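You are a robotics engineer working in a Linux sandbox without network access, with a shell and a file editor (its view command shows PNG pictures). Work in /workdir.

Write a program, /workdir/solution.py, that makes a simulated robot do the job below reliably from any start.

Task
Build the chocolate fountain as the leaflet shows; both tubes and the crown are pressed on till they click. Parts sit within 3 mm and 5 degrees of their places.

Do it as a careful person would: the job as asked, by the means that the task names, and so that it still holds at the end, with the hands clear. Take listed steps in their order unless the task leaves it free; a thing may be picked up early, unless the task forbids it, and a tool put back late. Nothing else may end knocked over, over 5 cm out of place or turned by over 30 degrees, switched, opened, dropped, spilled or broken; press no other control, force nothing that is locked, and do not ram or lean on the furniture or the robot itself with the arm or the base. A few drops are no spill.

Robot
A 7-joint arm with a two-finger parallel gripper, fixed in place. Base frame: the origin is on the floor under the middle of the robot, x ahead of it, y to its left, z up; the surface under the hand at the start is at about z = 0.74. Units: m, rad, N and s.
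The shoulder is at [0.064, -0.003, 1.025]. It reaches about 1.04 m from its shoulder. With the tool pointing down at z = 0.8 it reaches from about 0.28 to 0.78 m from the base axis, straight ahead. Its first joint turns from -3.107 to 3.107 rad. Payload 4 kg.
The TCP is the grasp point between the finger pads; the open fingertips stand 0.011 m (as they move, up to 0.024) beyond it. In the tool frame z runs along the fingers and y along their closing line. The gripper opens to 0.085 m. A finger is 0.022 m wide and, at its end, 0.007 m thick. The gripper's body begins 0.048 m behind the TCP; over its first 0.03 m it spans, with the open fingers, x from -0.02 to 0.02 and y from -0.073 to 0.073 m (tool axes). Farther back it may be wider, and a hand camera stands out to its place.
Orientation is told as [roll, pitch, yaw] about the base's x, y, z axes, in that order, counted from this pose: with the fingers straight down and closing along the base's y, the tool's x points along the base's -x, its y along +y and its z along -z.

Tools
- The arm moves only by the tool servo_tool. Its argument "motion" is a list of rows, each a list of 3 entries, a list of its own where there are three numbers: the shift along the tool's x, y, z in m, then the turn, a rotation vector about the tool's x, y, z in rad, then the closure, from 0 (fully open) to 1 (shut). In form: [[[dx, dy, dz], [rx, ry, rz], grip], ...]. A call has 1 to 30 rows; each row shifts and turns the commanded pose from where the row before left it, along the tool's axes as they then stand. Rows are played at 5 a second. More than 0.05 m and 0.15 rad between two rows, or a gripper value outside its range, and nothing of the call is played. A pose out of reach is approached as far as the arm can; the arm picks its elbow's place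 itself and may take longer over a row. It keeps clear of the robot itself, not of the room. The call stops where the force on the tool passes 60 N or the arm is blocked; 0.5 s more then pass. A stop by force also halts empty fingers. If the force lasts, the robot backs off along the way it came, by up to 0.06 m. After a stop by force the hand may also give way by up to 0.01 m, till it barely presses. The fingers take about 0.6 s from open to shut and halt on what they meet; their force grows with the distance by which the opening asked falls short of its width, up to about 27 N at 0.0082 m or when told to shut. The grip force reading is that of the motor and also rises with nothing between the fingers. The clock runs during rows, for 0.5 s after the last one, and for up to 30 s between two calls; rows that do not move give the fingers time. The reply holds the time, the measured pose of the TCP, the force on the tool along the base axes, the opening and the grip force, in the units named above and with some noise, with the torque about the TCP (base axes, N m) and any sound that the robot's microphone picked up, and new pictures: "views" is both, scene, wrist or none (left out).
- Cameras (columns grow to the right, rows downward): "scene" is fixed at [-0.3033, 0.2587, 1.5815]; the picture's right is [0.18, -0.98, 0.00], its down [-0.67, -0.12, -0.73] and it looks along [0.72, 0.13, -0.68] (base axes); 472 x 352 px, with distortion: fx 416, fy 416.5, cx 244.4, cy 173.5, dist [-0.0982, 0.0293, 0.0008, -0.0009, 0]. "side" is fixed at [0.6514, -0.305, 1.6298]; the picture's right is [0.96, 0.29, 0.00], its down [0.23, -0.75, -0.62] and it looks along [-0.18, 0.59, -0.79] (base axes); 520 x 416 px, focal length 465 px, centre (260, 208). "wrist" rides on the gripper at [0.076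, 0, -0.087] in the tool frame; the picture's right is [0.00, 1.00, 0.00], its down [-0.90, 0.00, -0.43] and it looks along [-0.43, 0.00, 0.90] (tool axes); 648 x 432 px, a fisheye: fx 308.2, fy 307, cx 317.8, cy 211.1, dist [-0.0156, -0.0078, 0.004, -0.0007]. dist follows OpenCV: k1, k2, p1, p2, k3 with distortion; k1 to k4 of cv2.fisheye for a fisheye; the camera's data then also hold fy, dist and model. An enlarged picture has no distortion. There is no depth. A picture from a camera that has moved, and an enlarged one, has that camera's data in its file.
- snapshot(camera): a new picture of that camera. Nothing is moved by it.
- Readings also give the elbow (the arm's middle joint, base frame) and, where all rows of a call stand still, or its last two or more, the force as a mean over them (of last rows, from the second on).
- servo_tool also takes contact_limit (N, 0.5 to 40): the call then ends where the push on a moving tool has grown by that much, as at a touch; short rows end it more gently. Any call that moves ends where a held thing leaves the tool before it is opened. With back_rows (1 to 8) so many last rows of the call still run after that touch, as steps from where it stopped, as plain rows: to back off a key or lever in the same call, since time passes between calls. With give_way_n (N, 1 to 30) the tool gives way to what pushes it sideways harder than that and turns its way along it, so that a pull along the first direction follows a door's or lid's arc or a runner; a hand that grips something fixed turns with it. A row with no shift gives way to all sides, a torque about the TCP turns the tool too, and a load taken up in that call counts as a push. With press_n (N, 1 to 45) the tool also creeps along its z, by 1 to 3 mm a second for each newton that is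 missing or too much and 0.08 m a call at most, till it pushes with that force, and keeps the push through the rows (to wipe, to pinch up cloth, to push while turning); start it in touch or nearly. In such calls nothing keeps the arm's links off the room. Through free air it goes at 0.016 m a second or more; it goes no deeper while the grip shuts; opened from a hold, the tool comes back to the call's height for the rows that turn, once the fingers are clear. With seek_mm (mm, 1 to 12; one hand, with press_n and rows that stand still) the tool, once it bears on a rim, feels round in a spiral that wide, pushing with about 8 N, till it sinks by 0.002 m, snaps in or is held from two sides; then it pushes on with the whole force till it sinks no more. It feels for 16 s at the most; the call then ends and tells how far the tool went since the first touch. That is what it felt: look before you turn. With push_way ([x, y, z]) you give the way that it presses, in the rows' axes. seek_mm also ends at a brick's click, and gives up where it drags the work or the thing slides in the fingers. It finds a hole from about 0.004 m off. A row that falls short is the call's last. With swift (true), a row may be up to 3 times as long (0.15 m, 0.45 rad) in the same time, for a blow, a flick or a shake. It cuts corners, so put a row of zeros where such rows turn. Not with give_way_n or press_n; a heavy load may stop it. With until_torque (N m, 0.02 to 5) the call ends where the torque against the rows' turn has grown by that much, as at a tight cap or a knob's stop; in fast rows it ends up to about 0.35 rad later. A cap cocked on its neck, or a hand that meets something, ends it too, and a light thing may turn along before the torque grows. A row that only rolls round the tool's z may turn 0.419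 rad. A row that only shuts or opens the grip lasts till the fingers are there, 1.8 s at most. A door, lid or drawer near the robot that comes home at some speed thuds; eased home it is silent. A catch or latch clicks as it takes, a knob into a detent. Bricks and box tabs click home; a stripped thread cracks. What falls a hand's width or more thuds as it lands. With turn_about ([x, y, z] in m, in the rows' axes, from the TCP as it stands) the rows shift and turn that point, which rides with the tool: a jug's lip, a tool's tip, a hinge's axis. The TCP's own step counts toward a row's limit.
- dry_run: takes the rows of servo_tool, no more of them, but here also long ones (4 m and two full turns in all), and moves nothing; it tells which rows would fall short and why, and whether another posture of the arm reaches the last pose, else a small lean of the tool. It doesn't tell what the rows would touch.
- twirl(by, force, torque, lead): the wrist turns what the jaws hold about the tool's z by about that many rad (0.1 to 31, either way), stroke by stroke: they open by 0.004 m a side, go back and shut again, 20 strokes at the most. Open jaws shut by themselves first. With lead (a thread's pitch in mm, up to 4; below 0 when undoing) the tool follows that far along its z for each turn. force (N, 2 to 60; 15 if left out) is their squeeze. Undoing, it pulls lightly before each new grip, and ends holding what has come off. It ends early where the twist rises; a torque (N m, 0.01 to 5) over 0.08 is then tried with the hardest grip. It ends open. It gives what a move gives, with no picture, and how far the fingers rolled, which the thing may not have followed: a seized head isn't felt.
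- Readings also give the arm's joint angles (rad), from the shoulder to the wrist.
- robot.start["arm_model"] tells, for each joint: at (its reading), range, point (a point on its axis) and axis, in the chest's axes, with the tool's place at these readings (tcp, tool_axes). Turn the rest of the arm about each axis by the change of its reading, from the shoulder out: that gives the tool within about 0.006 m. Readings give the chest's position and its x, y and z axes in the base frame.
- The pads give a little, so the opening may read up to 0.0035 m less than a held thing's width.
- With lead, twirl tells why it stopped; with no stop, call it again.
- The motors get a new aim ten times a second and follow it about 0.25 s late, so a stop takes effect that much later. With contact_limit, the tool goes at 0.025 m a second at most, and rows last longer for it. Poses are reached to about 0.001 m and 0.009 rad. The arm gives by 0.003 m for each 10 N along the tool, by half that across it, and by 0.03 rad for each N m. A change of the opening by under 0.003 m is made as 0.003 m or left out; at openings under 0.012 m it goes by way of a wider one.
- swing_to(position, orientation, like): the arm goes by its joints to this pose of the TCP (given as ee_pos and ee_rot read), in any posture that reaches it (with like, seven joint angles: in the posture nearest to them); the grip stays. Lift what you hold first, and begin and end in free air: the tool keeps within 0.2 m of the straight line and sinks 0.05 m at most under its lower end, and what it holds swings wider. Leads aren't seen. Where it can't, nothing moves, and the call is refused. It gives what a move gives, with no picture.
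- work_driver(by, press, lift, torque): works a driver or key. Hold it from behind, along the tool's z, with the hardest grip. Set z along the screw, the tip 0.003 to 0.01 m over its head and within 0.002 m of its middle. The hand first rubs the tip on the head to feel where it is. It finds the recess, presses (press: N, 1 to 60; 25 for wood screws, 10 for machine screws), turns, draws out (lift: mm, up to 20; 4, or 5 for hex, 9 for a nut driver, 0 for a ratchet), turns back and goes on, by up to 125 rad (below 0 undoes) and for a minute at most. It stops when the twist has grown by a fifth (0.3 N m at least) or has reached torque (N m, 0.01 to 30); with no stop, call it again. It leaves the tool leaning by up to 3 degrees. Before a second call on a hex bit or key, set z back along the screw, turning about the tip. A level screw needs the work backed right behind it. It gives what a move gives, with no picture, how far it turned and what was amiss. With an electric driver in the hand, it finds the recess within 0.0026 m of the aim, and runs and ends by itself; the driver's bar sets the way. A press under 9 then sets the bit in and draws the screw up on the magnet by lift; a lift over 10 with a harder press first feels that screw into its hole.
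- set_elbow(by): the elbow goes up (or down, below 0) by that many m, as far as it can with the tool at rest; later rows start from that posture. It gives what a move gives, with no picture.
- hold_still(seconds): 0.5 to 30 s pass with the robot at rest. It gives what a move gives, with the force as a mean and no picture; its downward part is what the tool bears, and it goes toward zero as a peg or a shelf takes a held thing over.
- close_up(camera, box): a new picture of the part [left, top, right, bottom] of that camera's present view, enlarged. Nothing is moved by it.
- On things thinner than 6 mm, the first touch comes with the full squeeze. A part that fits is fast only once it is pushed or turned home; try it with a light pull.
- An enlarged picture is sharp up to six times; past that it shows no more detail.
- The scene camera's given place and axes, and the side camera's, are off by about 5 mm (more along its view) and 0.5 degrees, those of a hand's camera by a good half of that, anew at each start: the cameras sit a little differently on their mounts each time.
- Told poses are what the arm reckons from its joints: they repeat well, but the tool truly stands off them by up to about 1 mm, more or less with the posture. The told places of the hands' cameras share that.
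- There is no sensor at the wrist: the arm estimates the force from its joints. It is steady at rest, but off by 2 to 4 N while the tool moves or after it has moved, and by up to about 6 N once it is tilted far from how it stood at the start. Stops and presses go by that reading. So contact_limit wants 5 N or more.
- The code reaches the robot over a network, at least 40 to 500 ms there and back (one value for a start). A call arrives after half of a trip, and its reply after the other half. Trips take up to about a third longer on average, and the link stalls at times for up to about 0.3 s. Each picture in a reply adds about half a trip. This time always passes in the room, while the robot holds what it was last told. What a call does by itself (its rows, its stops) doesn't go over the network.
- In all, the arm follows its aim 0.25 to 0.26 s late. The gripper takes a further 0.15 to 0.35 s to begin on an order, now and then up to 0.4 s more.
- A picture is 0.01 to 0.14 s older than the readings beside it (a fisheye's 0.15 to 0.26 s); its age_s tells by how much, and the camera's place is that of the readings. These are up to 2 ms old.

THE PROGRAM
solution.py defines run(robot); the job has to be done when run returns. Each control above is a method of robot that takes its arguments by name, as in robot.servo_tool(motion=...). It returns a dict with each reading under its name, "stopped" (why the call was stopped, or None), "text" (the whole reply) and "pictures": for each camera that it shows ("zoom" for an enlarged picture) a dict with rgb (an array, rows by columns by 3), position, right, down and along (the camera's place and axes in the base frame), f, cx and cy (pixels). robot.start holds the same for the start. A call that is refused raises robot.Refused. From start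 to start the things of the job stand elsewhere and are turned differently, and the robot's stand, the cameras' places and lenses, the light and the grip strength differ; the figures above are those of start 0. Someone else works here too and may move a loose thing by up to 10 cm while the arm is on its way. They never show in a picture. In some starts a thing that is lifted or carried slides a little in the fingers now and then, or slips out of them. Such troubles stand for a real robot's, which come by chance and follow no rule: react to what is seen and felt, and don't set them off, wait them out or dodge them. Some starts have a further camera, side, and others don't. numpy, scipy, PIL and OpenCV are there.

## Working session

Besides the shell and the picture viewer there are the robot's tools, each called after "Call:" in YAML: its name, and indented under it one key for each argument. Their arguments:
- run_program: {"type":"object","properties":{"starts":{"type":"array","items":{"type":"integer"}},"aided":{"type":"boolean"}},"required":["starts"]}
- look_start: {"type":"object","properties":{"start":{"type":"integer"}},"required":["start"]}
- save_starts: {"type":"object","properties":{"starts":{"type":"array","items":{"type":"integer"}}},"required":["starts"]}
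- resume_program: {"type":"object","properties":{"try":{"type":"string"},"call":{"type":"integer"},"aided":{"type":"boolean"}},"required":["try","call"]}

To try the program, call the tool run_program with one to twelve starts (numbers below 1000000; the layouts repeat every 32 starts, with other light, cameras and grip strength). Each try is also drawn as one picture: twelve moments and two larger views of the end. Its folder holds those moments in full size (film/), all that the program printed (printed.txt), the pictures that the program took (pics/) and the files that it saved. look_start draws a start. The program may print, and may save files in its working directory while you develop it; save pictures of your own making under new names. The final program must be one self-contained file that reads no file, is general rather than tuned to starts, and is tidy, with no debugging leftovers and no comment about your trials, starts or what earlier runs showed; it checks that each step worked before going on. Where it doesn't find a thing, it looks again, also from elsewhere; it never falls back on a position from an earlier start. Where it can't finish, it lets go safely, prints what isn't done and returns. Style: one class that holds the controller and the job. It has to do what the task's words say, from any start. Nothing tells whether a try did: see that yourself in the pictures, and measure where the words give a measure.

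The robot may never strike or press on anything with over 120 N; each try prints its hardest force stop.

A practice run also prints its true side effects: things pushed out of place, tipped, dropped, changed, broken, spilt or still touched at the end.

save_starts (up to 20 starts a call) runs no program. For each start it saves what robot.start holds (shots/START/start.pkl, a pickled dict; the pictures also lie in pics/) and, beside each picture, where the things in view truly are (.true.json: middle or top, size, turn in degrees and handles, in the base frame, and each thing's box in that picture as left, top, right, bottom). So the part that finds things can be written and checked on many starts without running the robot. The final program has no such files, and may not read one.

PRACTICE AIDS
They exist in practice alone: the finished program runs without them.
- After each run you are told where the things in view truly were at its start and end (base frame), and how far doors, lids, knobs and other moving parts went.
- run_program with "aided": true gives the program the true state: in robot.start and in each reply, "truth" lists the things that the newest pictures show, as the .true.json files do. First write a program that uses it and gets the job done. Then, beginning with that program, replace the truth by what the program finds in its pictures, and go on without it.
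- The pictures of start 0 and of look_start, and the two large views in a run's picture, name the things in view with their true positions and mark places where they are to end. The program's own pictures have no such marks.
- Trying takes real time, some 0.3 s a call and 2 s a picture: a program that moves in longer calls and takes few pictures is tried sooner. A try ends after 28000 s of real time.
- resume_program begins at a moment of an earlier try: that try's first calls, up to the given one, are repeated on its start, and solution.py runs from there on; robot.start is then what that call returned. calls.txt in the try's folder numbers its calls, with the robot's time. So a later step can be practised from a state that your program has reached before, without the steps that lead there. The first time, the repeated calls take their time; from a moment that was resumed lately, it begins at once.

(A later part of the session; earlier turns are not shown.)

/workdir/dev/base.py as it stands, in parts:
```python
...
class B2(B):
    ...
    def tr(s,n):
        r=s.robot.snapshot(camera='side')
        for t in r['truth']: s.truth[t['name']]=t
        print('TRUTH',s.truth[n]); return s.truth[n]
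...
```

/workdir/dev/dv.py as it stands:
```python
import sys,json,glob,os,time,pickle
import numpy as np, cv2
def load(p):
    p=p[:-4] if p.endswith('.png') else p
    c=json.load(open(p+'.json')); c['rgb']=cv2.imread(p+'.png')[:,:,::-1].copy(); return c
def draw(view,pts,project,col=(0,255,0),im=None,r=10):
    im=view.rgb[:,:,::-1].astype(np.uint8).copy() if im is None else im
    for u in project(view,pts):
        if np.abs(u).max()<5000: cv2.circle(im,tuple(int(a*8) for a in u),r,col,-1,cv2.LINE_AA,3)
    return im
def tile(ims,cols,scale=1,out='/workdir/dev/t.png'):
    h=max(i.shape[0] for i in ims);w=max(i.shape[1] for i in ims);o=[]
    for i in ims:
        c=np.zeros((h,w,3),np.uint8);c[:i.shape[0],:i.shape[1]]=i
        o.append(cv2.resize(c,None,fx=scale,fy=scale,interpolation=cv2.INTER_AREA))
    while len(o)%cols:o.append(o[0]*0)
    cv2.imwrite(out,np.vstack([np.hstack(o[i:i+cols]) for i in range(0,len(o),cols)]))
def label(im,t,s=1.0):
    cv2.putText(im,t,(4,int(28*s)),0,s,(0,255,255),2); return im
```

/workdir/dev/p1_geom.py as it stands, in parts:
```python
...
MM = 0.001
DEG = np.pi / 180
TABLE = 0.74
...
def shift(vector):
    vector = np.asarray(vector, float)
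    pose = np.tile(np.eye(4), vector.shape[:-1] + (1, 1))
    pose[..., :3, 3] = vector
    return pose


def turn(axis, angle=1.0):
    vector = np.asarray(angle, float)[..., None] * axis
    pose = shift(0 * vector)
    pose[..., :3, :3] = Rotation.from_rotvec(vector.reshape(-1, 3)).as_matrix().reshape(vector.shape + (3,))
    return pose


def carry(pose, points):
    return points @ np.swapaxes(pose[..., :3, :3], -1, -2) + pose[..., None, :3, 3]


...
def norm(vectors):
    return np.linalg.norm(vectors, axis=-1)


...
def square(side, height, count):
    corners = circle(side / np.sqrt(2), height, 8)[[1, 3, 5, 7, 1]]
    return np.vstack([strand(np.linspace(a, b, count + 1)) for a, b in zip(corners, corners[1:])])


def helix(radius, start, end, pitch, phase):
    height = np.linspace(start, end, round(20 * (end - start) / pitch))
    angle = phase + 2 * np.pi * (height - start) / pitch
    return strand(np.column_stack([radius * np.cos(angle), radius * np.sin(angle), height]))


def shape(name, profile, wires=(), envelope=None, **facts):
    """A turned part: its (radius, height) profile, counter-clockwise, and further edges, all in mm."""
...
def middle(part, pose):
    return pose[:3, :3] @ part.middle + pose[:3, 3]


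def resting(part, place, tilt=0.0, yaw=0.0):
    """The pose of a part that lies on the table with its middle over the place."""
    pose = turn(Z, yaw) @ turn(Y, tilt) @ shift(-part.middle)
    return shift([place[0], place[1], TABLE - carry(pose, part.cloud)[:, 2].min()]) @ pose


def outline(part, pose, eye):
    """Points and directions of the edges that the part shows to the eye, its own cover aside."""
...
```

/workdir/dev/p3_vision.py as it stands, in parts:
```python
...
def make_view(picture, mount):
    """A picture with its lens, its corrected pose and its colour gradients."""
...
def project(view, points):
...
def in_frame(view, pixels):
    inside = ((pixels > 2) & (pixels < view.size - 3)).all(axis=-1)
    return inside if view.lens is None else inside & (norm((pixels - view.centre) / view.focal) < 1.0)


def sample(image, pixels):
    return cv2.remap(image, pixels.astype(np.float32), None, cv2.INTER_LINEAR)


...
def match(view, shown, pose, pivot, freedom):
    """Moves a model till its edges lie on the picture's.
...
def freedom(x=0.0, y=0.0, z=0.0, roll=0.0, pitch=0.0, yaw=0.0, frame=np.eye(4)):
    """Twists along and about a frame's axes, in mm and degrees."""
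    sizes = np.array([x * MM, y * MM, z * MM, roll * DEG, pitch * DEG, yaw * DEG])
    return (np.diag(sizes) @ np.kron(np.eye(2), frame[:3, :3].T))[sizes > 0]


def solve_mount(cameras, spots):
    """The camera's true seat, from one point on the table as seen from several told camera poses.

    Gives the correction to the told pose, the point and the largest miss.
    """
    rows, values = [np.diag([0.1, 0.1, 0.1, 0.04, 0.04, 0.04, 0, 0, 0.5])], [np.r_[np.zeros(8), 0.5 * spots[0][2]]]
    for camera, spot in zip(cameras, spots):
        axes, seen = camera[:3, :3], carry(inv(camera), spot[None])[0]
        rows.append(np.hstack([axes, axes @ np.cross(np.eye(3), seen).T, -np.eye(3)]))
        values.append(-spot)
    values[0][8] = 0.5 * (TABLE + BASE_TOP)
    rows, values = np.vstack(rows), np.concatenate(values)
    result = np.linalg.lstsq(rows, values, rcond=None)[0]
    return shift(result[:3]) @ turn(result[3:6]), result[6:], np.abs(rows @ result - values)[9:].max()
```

View /workdir/dev/t.png

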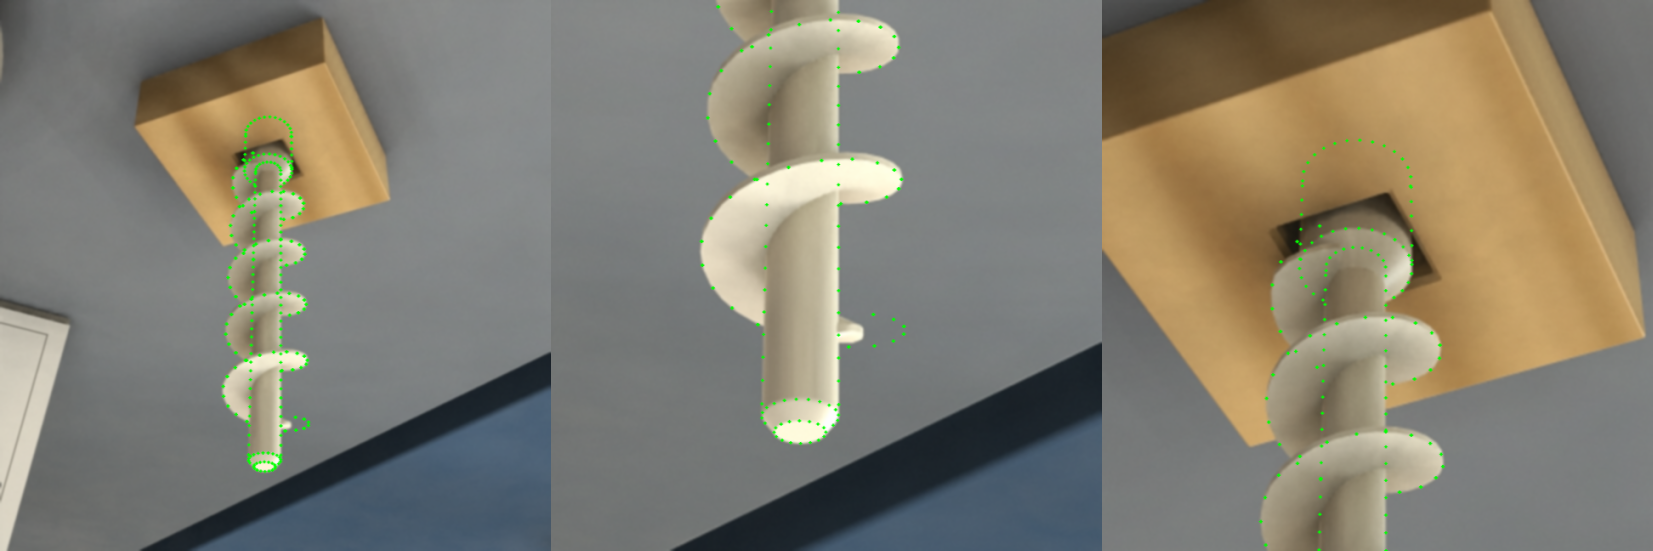

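```bash
cd /workdir; cat > dev/p2_parts.py <<'E'


# ---------------------------------------------------------------- the parts
# tint: the mix of log colours in which it stands out; ring: radius and height of its clearest circle;
# rests: the tilts at which it stays on the table; band: low end, high end and width of where it is gripped;
# seat: the height of its foot above the table in the finished fountain.

def tier(name, radius, height, collar, seat):
    dome = [(collar + (radius - collar) * t, (height - 12) * (1 - t * t)) for t in np.linspace(1, 0, 7)]
    profile = [(radius - 2, 0), *dome, (collar, height), (collar - 3.05, height), (collar - 3.05, height - 13)]
    return shape(name, profile, tint=None, ring=(collar - 1.5, height), rests=(0,),
                 band=(height - 10.5, height, 2 * collar), seat=seat, clicks=False)


RED, WOOD, CREAM = (1, -1, 0), (0.5, 0.5, -1), (0.6, 0.6, -0.7)
BASE_TOP = 62 * MM
BASE = shape('base', [(0, 0), (72, 0), (69, 55.7), (62, 62), (10, 62), (10, 80), (8, 82), (0, 82)],
             envelope=[(0, 0), (75, 0), (69, 62), (10, 62), (10, 82), (5, 82), (5, 98), (0, 98)],
             tint=RED, rests=(0,), seat=0)
PIN = shape('pin', [(0, 80), (10, 80), (8, 82), (0, 82)], wires=[square(7, 95, 8), square(4, 98, 6)])
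STAND = shape('auger stand', [(0, 0), (1, 0), (0, 1)], wires=[square(70, 24, 16)],
              envelope=[(0, 0), (46, 0), (46, 24), (0, 24)], tint=WOOD, rests=(0,))
BASIN = shape('basin', [(10.5, 0), (62, 0), (86, 26), (86, 28), (82, 28), (60.3, 4), (13.5, 4), (13.5, 18.6),
                        (12.3, 20), (10.5, 20)],
              tint=None, ring=(84, 28), rests=(0,), band=(6.5, 18.6, 27), seat=62, clicks=False)
AUGER = shape('auger', [(0, 0), (8.5, 0), (8.5, 19), (4.5, 19), (4.5, 131), (3, 133), (0, 133)],
              wires=[helix(12.6, 21.6, 117, 21, 0)],
              envelope=[(0, 0), (8.5, 0), (12.5, 20), (12.5, 118), (4.5, 118), (4.5, 133), (0, 133)],
              tint=CREAM, rests=(90,), band=(120.5, 131, 9), seat=82, clicks=False)
LONG_TUBE = shape('long tube', [(14, 0), (16.5, 0), (16.5, 52), (20.5, 52), (20.5, 56), (16.5, 56), (16.5, 96.5),
                                (15.3, 98), (14, 98)],
                  tint=RED, rests=(85.6, 0, 180), band=(58, 96, 33), seat=66, clicks=True)
STEPPED_TUBE = shape('stepped tube', [(17, 0), (24, 0), (24, 4), (20, 4), (20, 35), (19, 36), (16.5, 36), (16.5, 68.5),
                                      (15.3, 70), (14, 70), (14, 14), (17, 14)],
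                     tint=RED, rests=(96.6, 0, 180), band=(6, 35, 40), seat=150, clicks=True)
CROWN = shape('crown', [(17, 0), (20, 0), (20, 12), (26, 22), (26, 24), (24, 24), (14, 14), (14, 10), (17, 10)],
              tint=None, ring=(25, 24), rests=(0,), band=(13, 24, 52), seat=210, clicks=True)
STEPS = [BASIN, AUGER, LONG_TUBE, tier('large tier', 62, 34, 20, 102), STEPPED_TUBE,
         tier('medium tier', 50, 31, 23.6, 136), tier('small tier', 38, 28, 20, 171), CROWN]
E
cat >> dev/p3_vision.py <<'E'


def plan_view(view, height, cell):
    """The picture laid out on a level plane below the camera: the plane's points, their colours and which are seen."""
    steps = np.arange(-0.45, 0.45, cell)
    points = np.dstack([*np.meshgrid(view.pose[0, 3] + steps, view.pose[1, 3] + steps),
                        np.full((len(steps),) * 2, TABLE + height)])
    pixels = project(view, points)
    return points, sample(view.rgb, pixels), in_frame(view, pixels)


def ring_votes(view, part):
    """How well a circle of the part's size fits the picture's edges at each point of the table."""
    cell = 0.0016
    points, rgb, seen = plan_view(view, part.ring[1] * MM, cell)
    down, right = np.gradient(rgb, axis=(0, 1))
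    field = ((right + 1j * down) ** 2).sum(axis=2)
    field *= seen / (np.abs(field) + 6)
    steps = np.arange(-int(part.ring[0] * MM / cell) - 3, int(part.ring[0] * MM / cell) + 4) * cell
    offset = steps + 1j * steps[:, None]
    kernel = np.exp(-((np.abs(offset) - part.ring[0] * MM) / 0.002) ** 2)
    kernel = kernel / kernel.sum() * np.exp(2j * np.angle(offset))
    votes = sum(cv2.filter2D(np.float32(f), -1, np.float32(k))
                for f, k in ((field.real, kernel.real), (field.imag, kernel.imag)))
    return points, votes[None], [0.0]


def tint_votes(view, part, tilt):
    """How much a patch of the part's outline stands out in its colour, for each point and several turns."""
    cell, size = 0.003, 71
    points, rgb, seen = plan_view(view, middle(part, resting(part, (0, 0), tilt))[2] - TABLE, cell)
    tint = np.log(rgb + 8) @ np.float32(part.tint)
    tint = np.clip(tint - np.median(tint[seen]), 0, 0.5) * seen
    yaws = np.arange(0, 360, 10) * DEG if np.sin(tilt) > 0.5 else [0.0]
    votes = []
    for yaw in yaws:
        corners = np.int32(np.rint(carry(resting(part, (0, 0), tilt, yaw), part.cloud)[:, :2] / cell)) + size // 2
        inside = cv2.fillConvexPoly(np.zeros((size, size), np.float32), cv2.convexHull(corners), 1)
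        around = cv2.dilate(inside, np.ones((7, 7))) - inside
        votes.append(cv2.filter2D(tint, -1, inside / inside.sum() - around / around.sum()))
    return points, np.array(votes), yaws


def guesses(view, part):
    """Poses on the table at which the picture hints at the part."""
    poses = []
    for tilt in np.array(part.rests) * DEG:
        points, votes, yaws = ring_votes(view, part) if part.tint is None else tint_votes(view, part, tilt)
        best = votes.max(axis=0)
        peaks = np.argwhere((best == maximum_filter(best, 15)) & (best > 0.1))
        for row, column in sorted(peaks, key=lambda peak: -best[tuple(peak)])[:5]:
            yaw = yaws[votes[:, row, column].argmax()]
            turns = [0, 30, 60] if part is STAND else [0, 180] if len(yaws) > 1 else [0]
            poses += [resting(part, points[row, column], tilt, yaw + angle * DEG) for angle in turns]
    return poses
E
cat > dev/d1.py <<'E'
import sys; sys.path.insert(0,'/workdir/dev')
from dv import *
exec(''.join(open('/workdir/dev/'+f).read() for f in('p1_geom.py','p2_parts.py','p3_vision.py')))
np.set_printoptions(suppress=True,linewidth=200)
N={'base':'fountain base','basin':'steel basin','auger':'white auger','crown':'steel crown'}
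ALL=[BASE,STAND]+[p for p in STEPS if p is not AUGER]
def shown_in(v,part):
    def f(T):
        p,d=outline(part,T,v.pose[:3,3]);ok=in_frame(v,project(v,p));return p[ok],d[ok]
    return f
def fit(v,part,T,s=5):
    lying=abs(T[2,2])<.5
    return match(v,shown_in(v,part),T,middle(part,T),freedom(s,s,2,yaw=8 if lying else 12 if part is STAND else 0))
if __name__=='__main__':
  R={}
  for k in range(96,108):
    d='/workdir/runs/010_start%d/'%k;L=json.load(open(d+'log.json'));tr=L['truth']
    for j,f in enumerate(sorted(glob.glob(d+'pics/*_wrist.png'))[1:4]):
        v=make_view(load(f),np.eye(4));t0=time.time()
        for part in ALL:
            c=np.array(tr[N.get(part.name,part.name)]['centre']);good=[0];bad=[(0,'')]
            for T in guesses(v,part):
                m=fit(v,part,T);mid=middle(part,m.pose)
                near=min(tr,key=lambda n:norm(np.array(tr[n]['centre'][:2])-mid[:2]));dn=norm(np.array(tr[near]['centre'][:2])-mid[:2])
                if norm(mid[:2]-c[:2])<.012: good.append(m.score)
                elif m.count>60: bad.append((m.score,near if dn<.03 else 'junk'))
            R.setdefault(part.name,{}).setdefault(k,[]).append((max(good),max(bad),norm(c[:2]-v.pose[:2,3])))
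    print(k,round(time.time()-t0,1),end='; ')
  print()
  for n in R:
    print(n);print('  best ',' '.join('%.2f'%max(g for g,b,d in R[n][k]) for k in R[n]));print('  near misses',[(k,round(d,2)) for k in R[n] for g,b,d in R[n][k] if g==0 and d<.3]);print('  bad  ',' '.join('%.2f:%s'%(lambda b:(b[0],b[1][:6]))(max(b for g,b,d in R[n][k])) for k in R[n]))
E
time python dev/d1.py
```

```text
96 1.6; 97 1.6; Traceback (most recent call last):
  File "/workdir/dev/d1.py", line 21, in <module>
    c=np.array(tr[N.get(part.name,part.name)]['centre']);good=[0];bad=[(0,'')]
               ~~^^^^^^^^^^^^^^^^^^^^^^^^^^^^
KeyError: 'auger stand'

real	0m10.543s
user	0m14.462s
sys	0m0.107s
```

```bash
cd /workdir; sed -i "s/tr=L\['truth'\]/tr=L['truth'];tr.setdefault('auger stand',tr['white auger'])/" dev/d1.py; time python dev/d1.py
```

```text
96 1.7; 97 1.6; 98 1.6; 99 1.5; 100 1.6; 101 1.6; 102 1.6; 103 1.5; 104 1.6; 105 1.5; 106 1.5; 107 1.6; 
base
  best  0.67 0.64 0.71 0.58 0.52 0.65 0.58 0.75 0.78 0.63 0.59 0.65
  near misses []
  bad   0.00: 0.00: 0.00: 0.24:founta 0.00: 0.00: 0.00: 0.05:junk 0.00: 0.00: 0.00: 0.00:
auger stand
  best  0.70 0.73 0.69 0.65 0.60 0.65 0.63 0.66 0.67 0.67 0.65 0.69
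  near misses []
  bad   0.30:steppe 0.26:steppe 0.18:junk 0.22:steppe 0.23:steppe 0.19:junk 0.28:steppe 0.29:steppe 0.35:junk 0.19:junk 0.23:steppe 0.64:white 
basin
  best  0.75 0.61 0.69 0.61 0.60 0.59 0.60 0.61 0.68 0.64 0.63 0.56
  near misses []
  bad   0.20:founta 0.27:steel  0.21:founta 0.23:steel  0.18:junk 0.25:steel  0.31:steel  0.25:steel  0.23:steel  0.24:junk 0.32:steel  0.23:steel 
long tube
  best  0.00 0.52 0.55 0.66 0.39 0.00 0.38 0.40 0.54 0.64 0.41 0.58
  near misses [(96, np.float64(0.22)), (96, np.float64(0.08)), (100, np.float64(0.28)), (100, np.float64(0.25)), (101, np.float64(0.25)), (101, np.float64(0.03)), (102, np.float64(0.24)), (103, np.float64(0.3)), (106, np.float64(0.2))]
  bad   0.31:junk 0.26:junk 0.27:junk 0.29:steppe 0.23:junk 0.24:junk 0.26:steppe 0.26:steppe 0.31:steppe 0.29:steppe 0.27:steppe 0.26:junk
large tier
  best  0.64 0.58 0.64 0.62 0.40 0.52 0.50 0.62 0.66 0.65 0.54 0.53
  near misses []
  bad   0.42:small  0.34:medium 0.37:small  0.36:small  0.32:small  0.39:small  0.36:small  0.40:small  0.38:small  0.40:small  0.39:small  0.38:medium
stepped tube
  best  0.57 0.55 0.35 0.46 0.27 0.45 0.45 0.34 0.50 0.34 0.40 0.53
  near misses [(98, np.float64(0.3)), (98, np.float64(0.24)), (105, np.float64(0.2))]
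  bad   0.29:junk 0.25:junk 0.23:steppe 0.34:long t 0.23:junk 0.21:junk 0.22:junk 0.27:junk 0.26:junk 0.27:long t 0.28:white  0.26:junk
medium tier
  best  0.55 0.56 0.57 0.59 0.33 0.37 0.48 0.57 0.58 0.55 0.61 0.41
  near misses []
  bad   0.43:steel  0.37:steel  0.41:small  0.42:small  0.38:steel  0.37:steel  0.40:small  0.41:small  0.41:small  0.42:small  0.39:small  0.41:steel 
small tier
  best  0.73 0.53 0.68 0.63 0.56 0.59 0.61 0.65 0.66 0.70 0.62 0.65
  near misses [(98, np.float64(0.2)), (100, np.float64(0.18)), (104, np.float64(0.26)), (106, np.float64(0.23))]
  bad   0.43:medium 0.42:medium 0.42:medium 0.37:medium 0.35:medium 0.41:medium 0.37:medium 0.38:large  0.45:large  0.42:medium 0.41:medium 0.40:large 
crown
  best  0.70 0.59 0.65 0.62 0.57 0.57 0.55 0.67 0.59 0.69 0.56 0.76
  near misses [(98, np.float64(0.21)), (99, np.float64(0.2)), (101, np.float64(0.25)), (101, np.float64(0.28))]
  bad   0.41:small  0.36:medium 0.38:small  0.44:small  0.38:small  0.35:junk 0.32:small  0.43:small  0.39:small  0.47:small  0.52:medium 0.39:small 
real	0m58.546s
user	1m21.335s
sys	0m0.168s
```

```bash
cd /workdir; cat > dev/d2.py <<'E'
exec(open('/workdir/dev/d1.py').read().split("if __name__")[0])
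R={};ims=[]
for k in range(96,108):
    d='/workdir/runs/010_start%d/'%k;L=json.load(open(d+'log.json'));tr=L['truth'];tr.setdefault('auger stand',tr['white auger'])
    for n,f in zip(L['log'],sorted(glob.glob(d+'pics/*_zoom.png'))):
        if n=='cal':continue
        v=make_view(load(f),np.eye(4));c=tr[n]['centre']
        for part in ALL:
            own=N.get(part.name,part.name)==n or (part is STAND and n=='white auger')
            if not own and not(part.tint is None and ('tier' in n or 'crown' in n) and part is not BASIN) and not('tube' in n and 'tube' in part.name): continue
            if 'tube' in part.name:
                Ts=[resting(part,c,part.rests[0]*DEG,a*DEG) for a in range(0,360,20)]+[resting(part,c,0),resting(part,c,np.pi)]
            else: Ts=[resting(part,c,0,a*DEG) for a in([0,30,60] if part is STAND else [0])]
            ms=sorted([fit(v,part,T) for T in Ts],key=lambda m:-m.score);m=ms[0]
            R.setdefault((n,part.name),[]).append(m.score)
            if own and 'tube' in n:
                R.setdefault((n,'other way'),[]).append(max(o.score for o in ms if o.pose[:3,2]@m.pose[:3,2]<.5))
                if k in(96,100,101,103): ims.append(label(draw(v,outline(part,m.pose,v.pose[:3,3])[0],project),'%d %.2f'%(k,m.score)))
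for k in sorted(R): print('%-14s %-13s'%k,' '.join('%.2f'%s for s in R[k]))
tile(ims,4,.6)
E
time python dev/d2.py
```

```text
fountain base  base          0.76 0.71 0.63 0.59 0.67 0.76 0.72 0.84 0.85 0.66 0.64 0.66
large tier     crown         0.17 0.12 0.11 0.13 0.11 0.15 0.11 0.15 0.16 0.16 0.13 0.12
large tier     large tier    0.77 0.68 0.71 0.73 0.53 0.76 0.60 0.72 0.76 0.74 0.70 0.65
large tier     medium tier   0.18 0.14 0.16 0.13 0.11 0.20 0.13 0.17 0.23 0.18 0.15 0.16
large tier     small tier    0.50 0.44 0.49 0.46 0.41 0.47 0.43 0.44 0.53 0.45 0.45 0.53
long tube      long tube     0.66 0.56 0.56 0.62 0.47 0.56 0.49 0.53 0.48 0.61 0.47 0.56
long tube      other way     0.47 0.26 0.23 0.27 0.18 0.27 0.26 0.27 0.24 0.27 0.26 0.19
long tube      stepped tube  0.25 0.14 0.17 0.13 0.20 0.14 0.19 0.18 0.21 0.15 0.15 0.16
medium tier    crown         0.23 0.13 0.15 0.21 0.17 0.19 0.13 0.17 0.15 0.23 0.26 0.21
medium tier    large tier    0.19 0.19 0.21 0.16 0.15 0.15 0.22 0.17 0.15 0.17 0.17 0.18
medium tier    medium tier   0.63 0.69 0.68 0.68 0.44 0.63 0.60 0.67 0.61 0.63 0.66 0.66
medium tier    small tier    0.21 0.19 0.20 0.19 0.20 0.19 0.18 0.18 0.18 0.20 0.20 0.21
small tier     crown         0.21 0.16 0.20 0.20 0.20 0.18 0.16 0.17 0.17 0.18 0.20 0.15
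small tier     large tier    0.45 0.43 0.40 0.40 0.35 0.44 0.29 0.48 0.43 0.44 0.41 0.37
small tier     medium tier   0.17 0.12 0.25 0.26 0.18 0.20 0.15 0.21 0.19 0.17 0.28 0.17
small tier     small tier    0.69 0.63 0.71 0.68 0.64 0.70 0.59 0.71 0.67 0.68 0.66 0.68
steel basin    basin         0.79 0.72 0.74 0.68 0.64 0.78 0.67 0.66 0.72 0.72 0.59 0.64
steel crown    crown         0.83 0.79 0.82 0.74 0.78 0.80 0.78 0.79 0.78 0.82 0.69 0.82
steel crown    large tier    0.12 0.12 0.14 0.13 0.10 0.14 0.10 0.17 0.11 0.14 0.13 0.14
steel crown    medium tier   0.28 0.30 0.26 0.28 0.26 0.23 0.28 0.25 0.28 0.31 0.13 0.27
steel crown    small tier    0.14 0.15 0.13 0.14 0.11 0.15 0.13 0.17 0.14 0.17 0.13 0.15
stepped tube   long tube     0.16 0.12 0.15 0.35 0.14 0.16 0.23 0.15 0.15 0.17 0.15 0.15
stepped tube   other way     0.19 0.14 0.13 0.16 0.08 0.18 0.13 0.15 0.14 0.18 0.13 0.17
stepped tube   stepped tube  0.62 0.49 0.55 0.56 0.32 0.52 0.48 0.40 0.48 0.51 0.44 0.51
white auger    auger stand   0.76 0.82 0.73 0.77 0.72 0.78 0.73 0.74 0.80 0.76 0.72 0.76
real	0m30.245s
user	0m54.028s
sys	0m0.120s
```

View /workdir/dev/t.png

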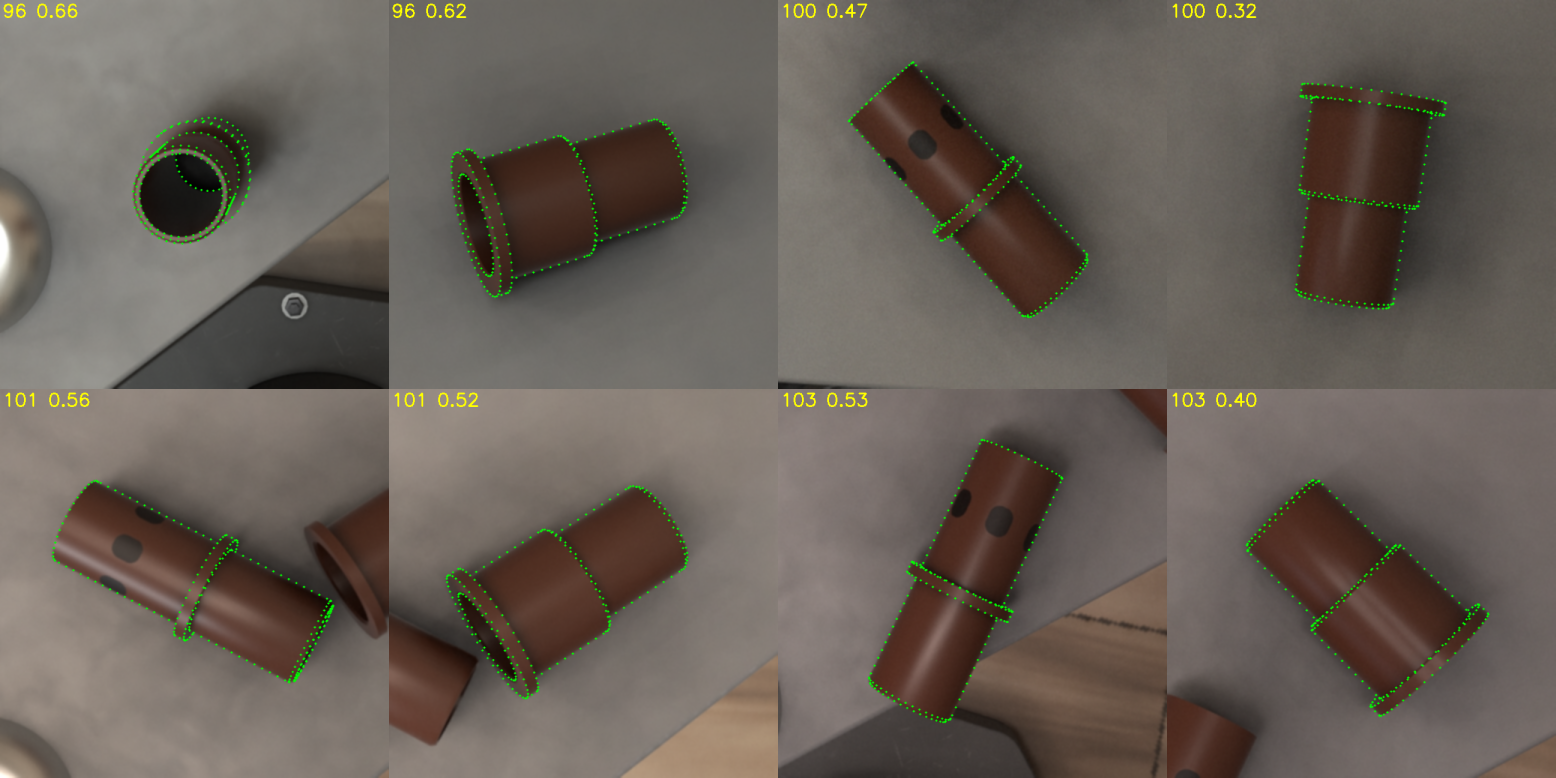

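```bash
cd /workdir; cat > dev/d3.py <<'E'
exec(open('/workdir/dev/d1.py').read().split("if __name__")[0])
R={};ims=[]
for k in range(96,108):
    d='/workdir/runs/010_start%d/'%k;L=json.load(open(d+'log.json'));tr=L['truth'];tr.setdefault('auger stand',tr['white auger'])
    for j,f in enumerate(sorted(glob.glob(d+'pics/*_wrist.png'))[1:4]):
        v=make_view(load(f),np.eye(4))
        if j==0 and 'fountain leaflet' in tr and len(ims)<3:
            t=tr['fountain leaflet'];T=shift([*t['centre'][:2],.74])@turn(Z,t['yaw']*DEG);print(t)
            P=np.vstack([np.linspace(a,b,20) for a,b in(([-.21,-.0965,0],[.21,-.0965,0]),([-.21,-.0965,0],[-.21,.0,.265]),([.21,-.0965,0],[.21,.0,.265]),([.21,.0965,0],[.21,.0,.265]))])
            v2=make_view(load(sorted(glob.glob(d+'pics/*_wrist.png'))[2]),np.eye(4))
            ims+=[draw(w,carry(T,P),project) for w in(v,v2)]
        for part in ALL:
            c=np.array(tr[N.get(part.name,part.name)]['centre']);good=[0];bad=[0]
            tilt=part.rests[0]*DEG
            points, votes, yaws = ring_votes(v, part) if part.tint is None else tint_votes(v, part, tilt)
            best=votes.max(0)
            for r_,c_ in np.argwhere((best == maximum_filter(best, 15)) & (best > 0.05)):
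                p=points[r_,c_];dn=min(norm(np.array(t['centre'][:2])-p[:2])-t['size'][0]/2 for n,t in tr.items() if 'leaf' not in n)
                if norm(p[:2]-c[:2])<.02:good.append(best[r_,c_])
                elif dn>.02 and norm(p[:2])>.27: bad.append(best[r_,c_])
            R.setdefault(part.name,{}).setdefault(k,[]).append((max(good),max(bad)))
for n in R:
    print('%-13s'%n,' '.join('%.2f'%max(g for g,b in R[n][k]) for k in R[n]),'| junk',' '.join('%.2f'%max(b for g,b in R[n][k]) for k in R[n]))
tile(ims,2,.8)
E
time python dev/d3.py
```

```text
{'name': 'fountain leaflet', 'centre': [0.506, 0.703, 0.873], 'size': [0.42, 0.193, 0.265], 'yaw': -36.0, 'tilt': 0, 'foot_top_z': [0.74, 1.005]}
{'name': 'fountain leaflet', 'centre': [0.567, 0.722, 0.873], 'size': [0.42, 0.193, 0.265], 'yaw': -45.0, 'tilt': 0, 'foot_top_z': [0.74, 1.005]}
base          0.43 0.43 0.44 0.41 0.42 0.42 0.43 0.33 0.41 0.45 0.44 0.44 | junk 0.06 0.07 0.00 0.06 0.06 0.07 0.07 0.05 0.07 0.00 0.06 0.06
auger stand   0.29 0.21 0.28 0.28 0.26 0.26 0.27 0.24 0.30 0.29 0.31 0.27 | junk 0.09 0.09 0.08 0.11 0.08 0.08 0.08 0.08 0.12 0.08 0.08 0.10
basin         0.90 0.89 0.92 0.87 0.88 0.90 0.90 0.91 0.89 0.90 0.87 0.83 | junk 0.41 0.38 0.35 0.41 0.39 0.37 0.35 0.39 0.45 0.40 0.42 0.37
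long tube     0.00 0.22 0.26 0.26 0.27 0.16 0.21 0.24 0.30 0.28 0.21 0.27 | junk 0.11 0.17 0.11 0.11 0.18 0.09 0.12 0.13 0.10 0.10 0.13 0.14
large tier    0.82 0.76 0.79 0.77 0.71 0.79 0.81 0.80 0.83 0.81 0.77 0.79 | junk 0.69 0.56 0.78 0.64 0.58 0.70 0.70 0.51 0.71 0.65 0.59 0.51
stepped tube  0.30 0.25 0.26 0.24 0.28 0.24 0.29 0.27 0.26 0.21 0.25 0.27 | junk 0.13 0.13 0.13 0.14 0.19 0.12 0.14 0.15 0.12 0.13 0.13 0.15
medium tier   0.79 0.82 0.77 0.79 0.66 0.69 0.75 0.72 0.81 0.81 0.88 0.77 | junk 0.63 0.68 0.63 0.62 0.64 0.65 0.65 0.63 0.62 0.62 0.65 0.58
small tier    0.83 0.77 0.88 0.90 0.80 0.86 0.89 0.84 0.87 0.88 0.89 0.88 | junk 0.69 0.63 0.79 0.65 0.57 0.70 0.70 0.52 0.70 0.61 0.57 0.52
crown         0.83 0.80 0.78 0.82 0.84 0.85 0.83 0.82 0.85 0.82 0.80 0.84 | junk 0.54 0.58 0.62 0.63 0.57 0.67 0.64 0.65 0.56 0.60 0.66 0.58
real	0m26.007s
user	0m26.125s
sys	0m0.367s
```

View /workdir/dev/t.png

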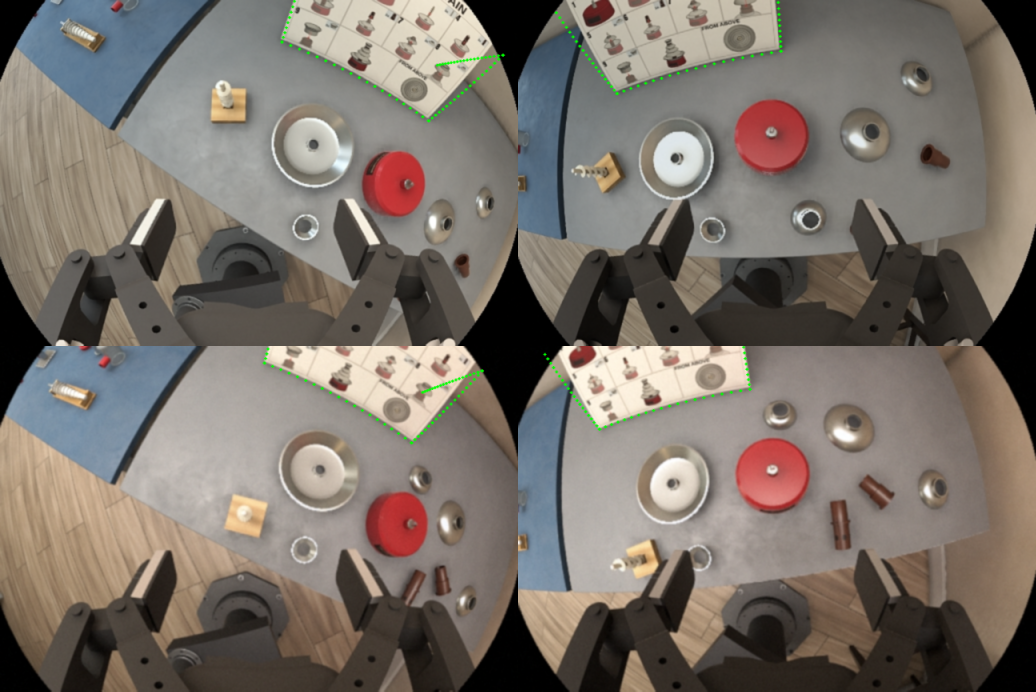

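```bash
cd /workdir; python - <<'E'
s=open('dev/p3_vision.py').read()
a=s.index('def guesses(view, part):')
s=s[:a]+'''def hints(view, part):
    """Places on the table where the picture hints at the part, the likeliest first."""
    found = []
    for tilt in np.array(part.rests) * DEG:
        points, votes = ring_votes(view, part) if part.tint is None else tint_votes(view, part, tilt)
        peaks = (votes == maximum_filter(votes, 15)) & (votes > (0.55 if part.tint is None else 0.13))
        found += zip(votes[peaks], points[peaks])
    return [point for _, point in sorted(found, key=lambda entry: -entry[0])]


def leaflet_pose(views):
    """The pose at which the leaflet's front is most clearly brighter than what lies around it."""
    foot, ridge = np.array([-0.0965, 0, 0]), 0.265 * Z
    rim = [(foot + y * Y, np.array([0.02, 0, 0.02]), -0.02 * X) for y in np.linspace(-0.18, 0.18, 9)]
    rim += [(foot + (ridge - foot) * t + 0.21 * side, -0.02 * side, 0.02 * side)
            for t in np.linspace(0.1, 0.7, 5) for side in (Y, -Y)]
    probes = np.array([[point + inward, point + outward] for point, inward, outward in rim]).reshape(-1, 3)
    images = [np.log(cv2.GaussianBlur(cv2.dilate(view.rgb, np.ones((3, 3))).sum(axis=2), (0, 0), 3) + 20)
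              for view in views]
    centre = np.array([np.arctan2(*np.mean([view.pose[1::-1, 3] for view in views], axis=0)), 0.85, 0])
    for span in ([1.4, 0.35, 1.0], [0.1, 0.06, 0.2]):
        trials = centre + np.random.default_rng(0).uniform(-1, 1, (20000, 3)) * span
        poses = turn(Z, trials[:, 0]) @ shift(trials[:, 1:2] * X + TABLE * Z) @ turn(Z, trials[:, 2])
        votes = np.zeros(len(poses))
        for view, image in zip(views, images):
            pixels = project(view, carry(poses, probes))
            light, seen = sample(image, pixels), in_frame(view, pixels)
            votes += (np.clip(light[:, ::2] - light[:, 1::2], -0.4, 0.4) * seen[:, ::2] * seen[:, 1::2]).sum(axis=1)
        centre = trials[votes.argmax()]
    return poses[votes.argmax()]
'''
s=s.replace("return points, votes[None], [0.0]","return points, votes").replace("return points, np.array(votes), yaws","return points, np.max(votes, axis=0)")
s=s.replace("yaws = np.arange(0, 360, 10) * DEG if np.sin(tilt) > 0.5 else [0.0]\n    votes = []\n    for yaw in yaws:","votes = []\n    for yaw in np.arange(0, 180, 15 if np.sin(tilt) > 0.5 else 180) * DEG:")
s=s.replace("for each point and several turns","at each point of the table")
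s=s.replace("[np.r_[np.zeros(8), 0.5 * spots[0][2]]]","[np.r_[np.zeros(8), 0.5 * height]]").replace("    values[0][8] = 0.5 * (TABLE + BASE_TOP)\n","").replace("def solve_mount(cameras, spots):","def solve_mount(cameras, spots, height):").replace("from one point on the table as seen","from one point of known height as seen")
open('dev/p3_vision.py','w').write(s)
E
cat > dev/d4.py <<'E'
exec(open('/workdir/dev/d1.py').read().split("if __name__")[0])
for k in range(96,108):
    d='/workdir/runs/010_start%d/'%k;L=json.load(open(d+'log.json'));tr=L['truth']
    vs=[make_view(load(f),np.eye(4)) for f in sorted(glob.glob(d+'pics/*_wrist.png'))[1:4]]
    t0=time.time();T=leaflet_pose(vs);t=tr.get('fountain leaflet')
    print(k,T[:2,3].round(3),round(np.degrees(np.arctan2(T[1,0],T[0,0]))-90),t and (t['centre'],t['yaw']),round(time.time()-t0,1))
E
python dev/d4.py
```

```text
96 [0.507 0.715] -37 ([0.506, 0.703, 0.873], -36.0) 0.6
97 [0.567 0.723] -46 ([0.567, 0.722, 0.873], -45.0) 0.5
98 [0.292 0.881] -47 ([0.281, 0.887, 0.873], -47.0) 0.6
99 [0.484 0.792] -51 ([0.489, 0.815, 0.873], -52.0) 0.6
100 [0.442 0.815] -40 ([0.438, 0.816, 0.873], -37.0) 0.5
101 [0.467 0.72 ] -55 ([0.46, 0.713, 0.873], -55.0) 0.5
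102 [0.346 0.774] -53 ([0.33, 0.78, 0.873], -54.0) 0.5
103 [0.364 0.838] -37 None 0.5
104 [0.385 0.766] -34 ([0.39, 0.772, 0.873], -33.0) 0.5
105 [0.512 0.683] -44 ([0.515, 0.69, 0.873], -42.0) 0.5
106 [0.357 0.807] -50 ([0.36, 0.822, 0.873], -49.0) 0.6
107 [0.473 0.853] -58 ([0.476, 0.872, 0.873], -62.0) 0.6
```

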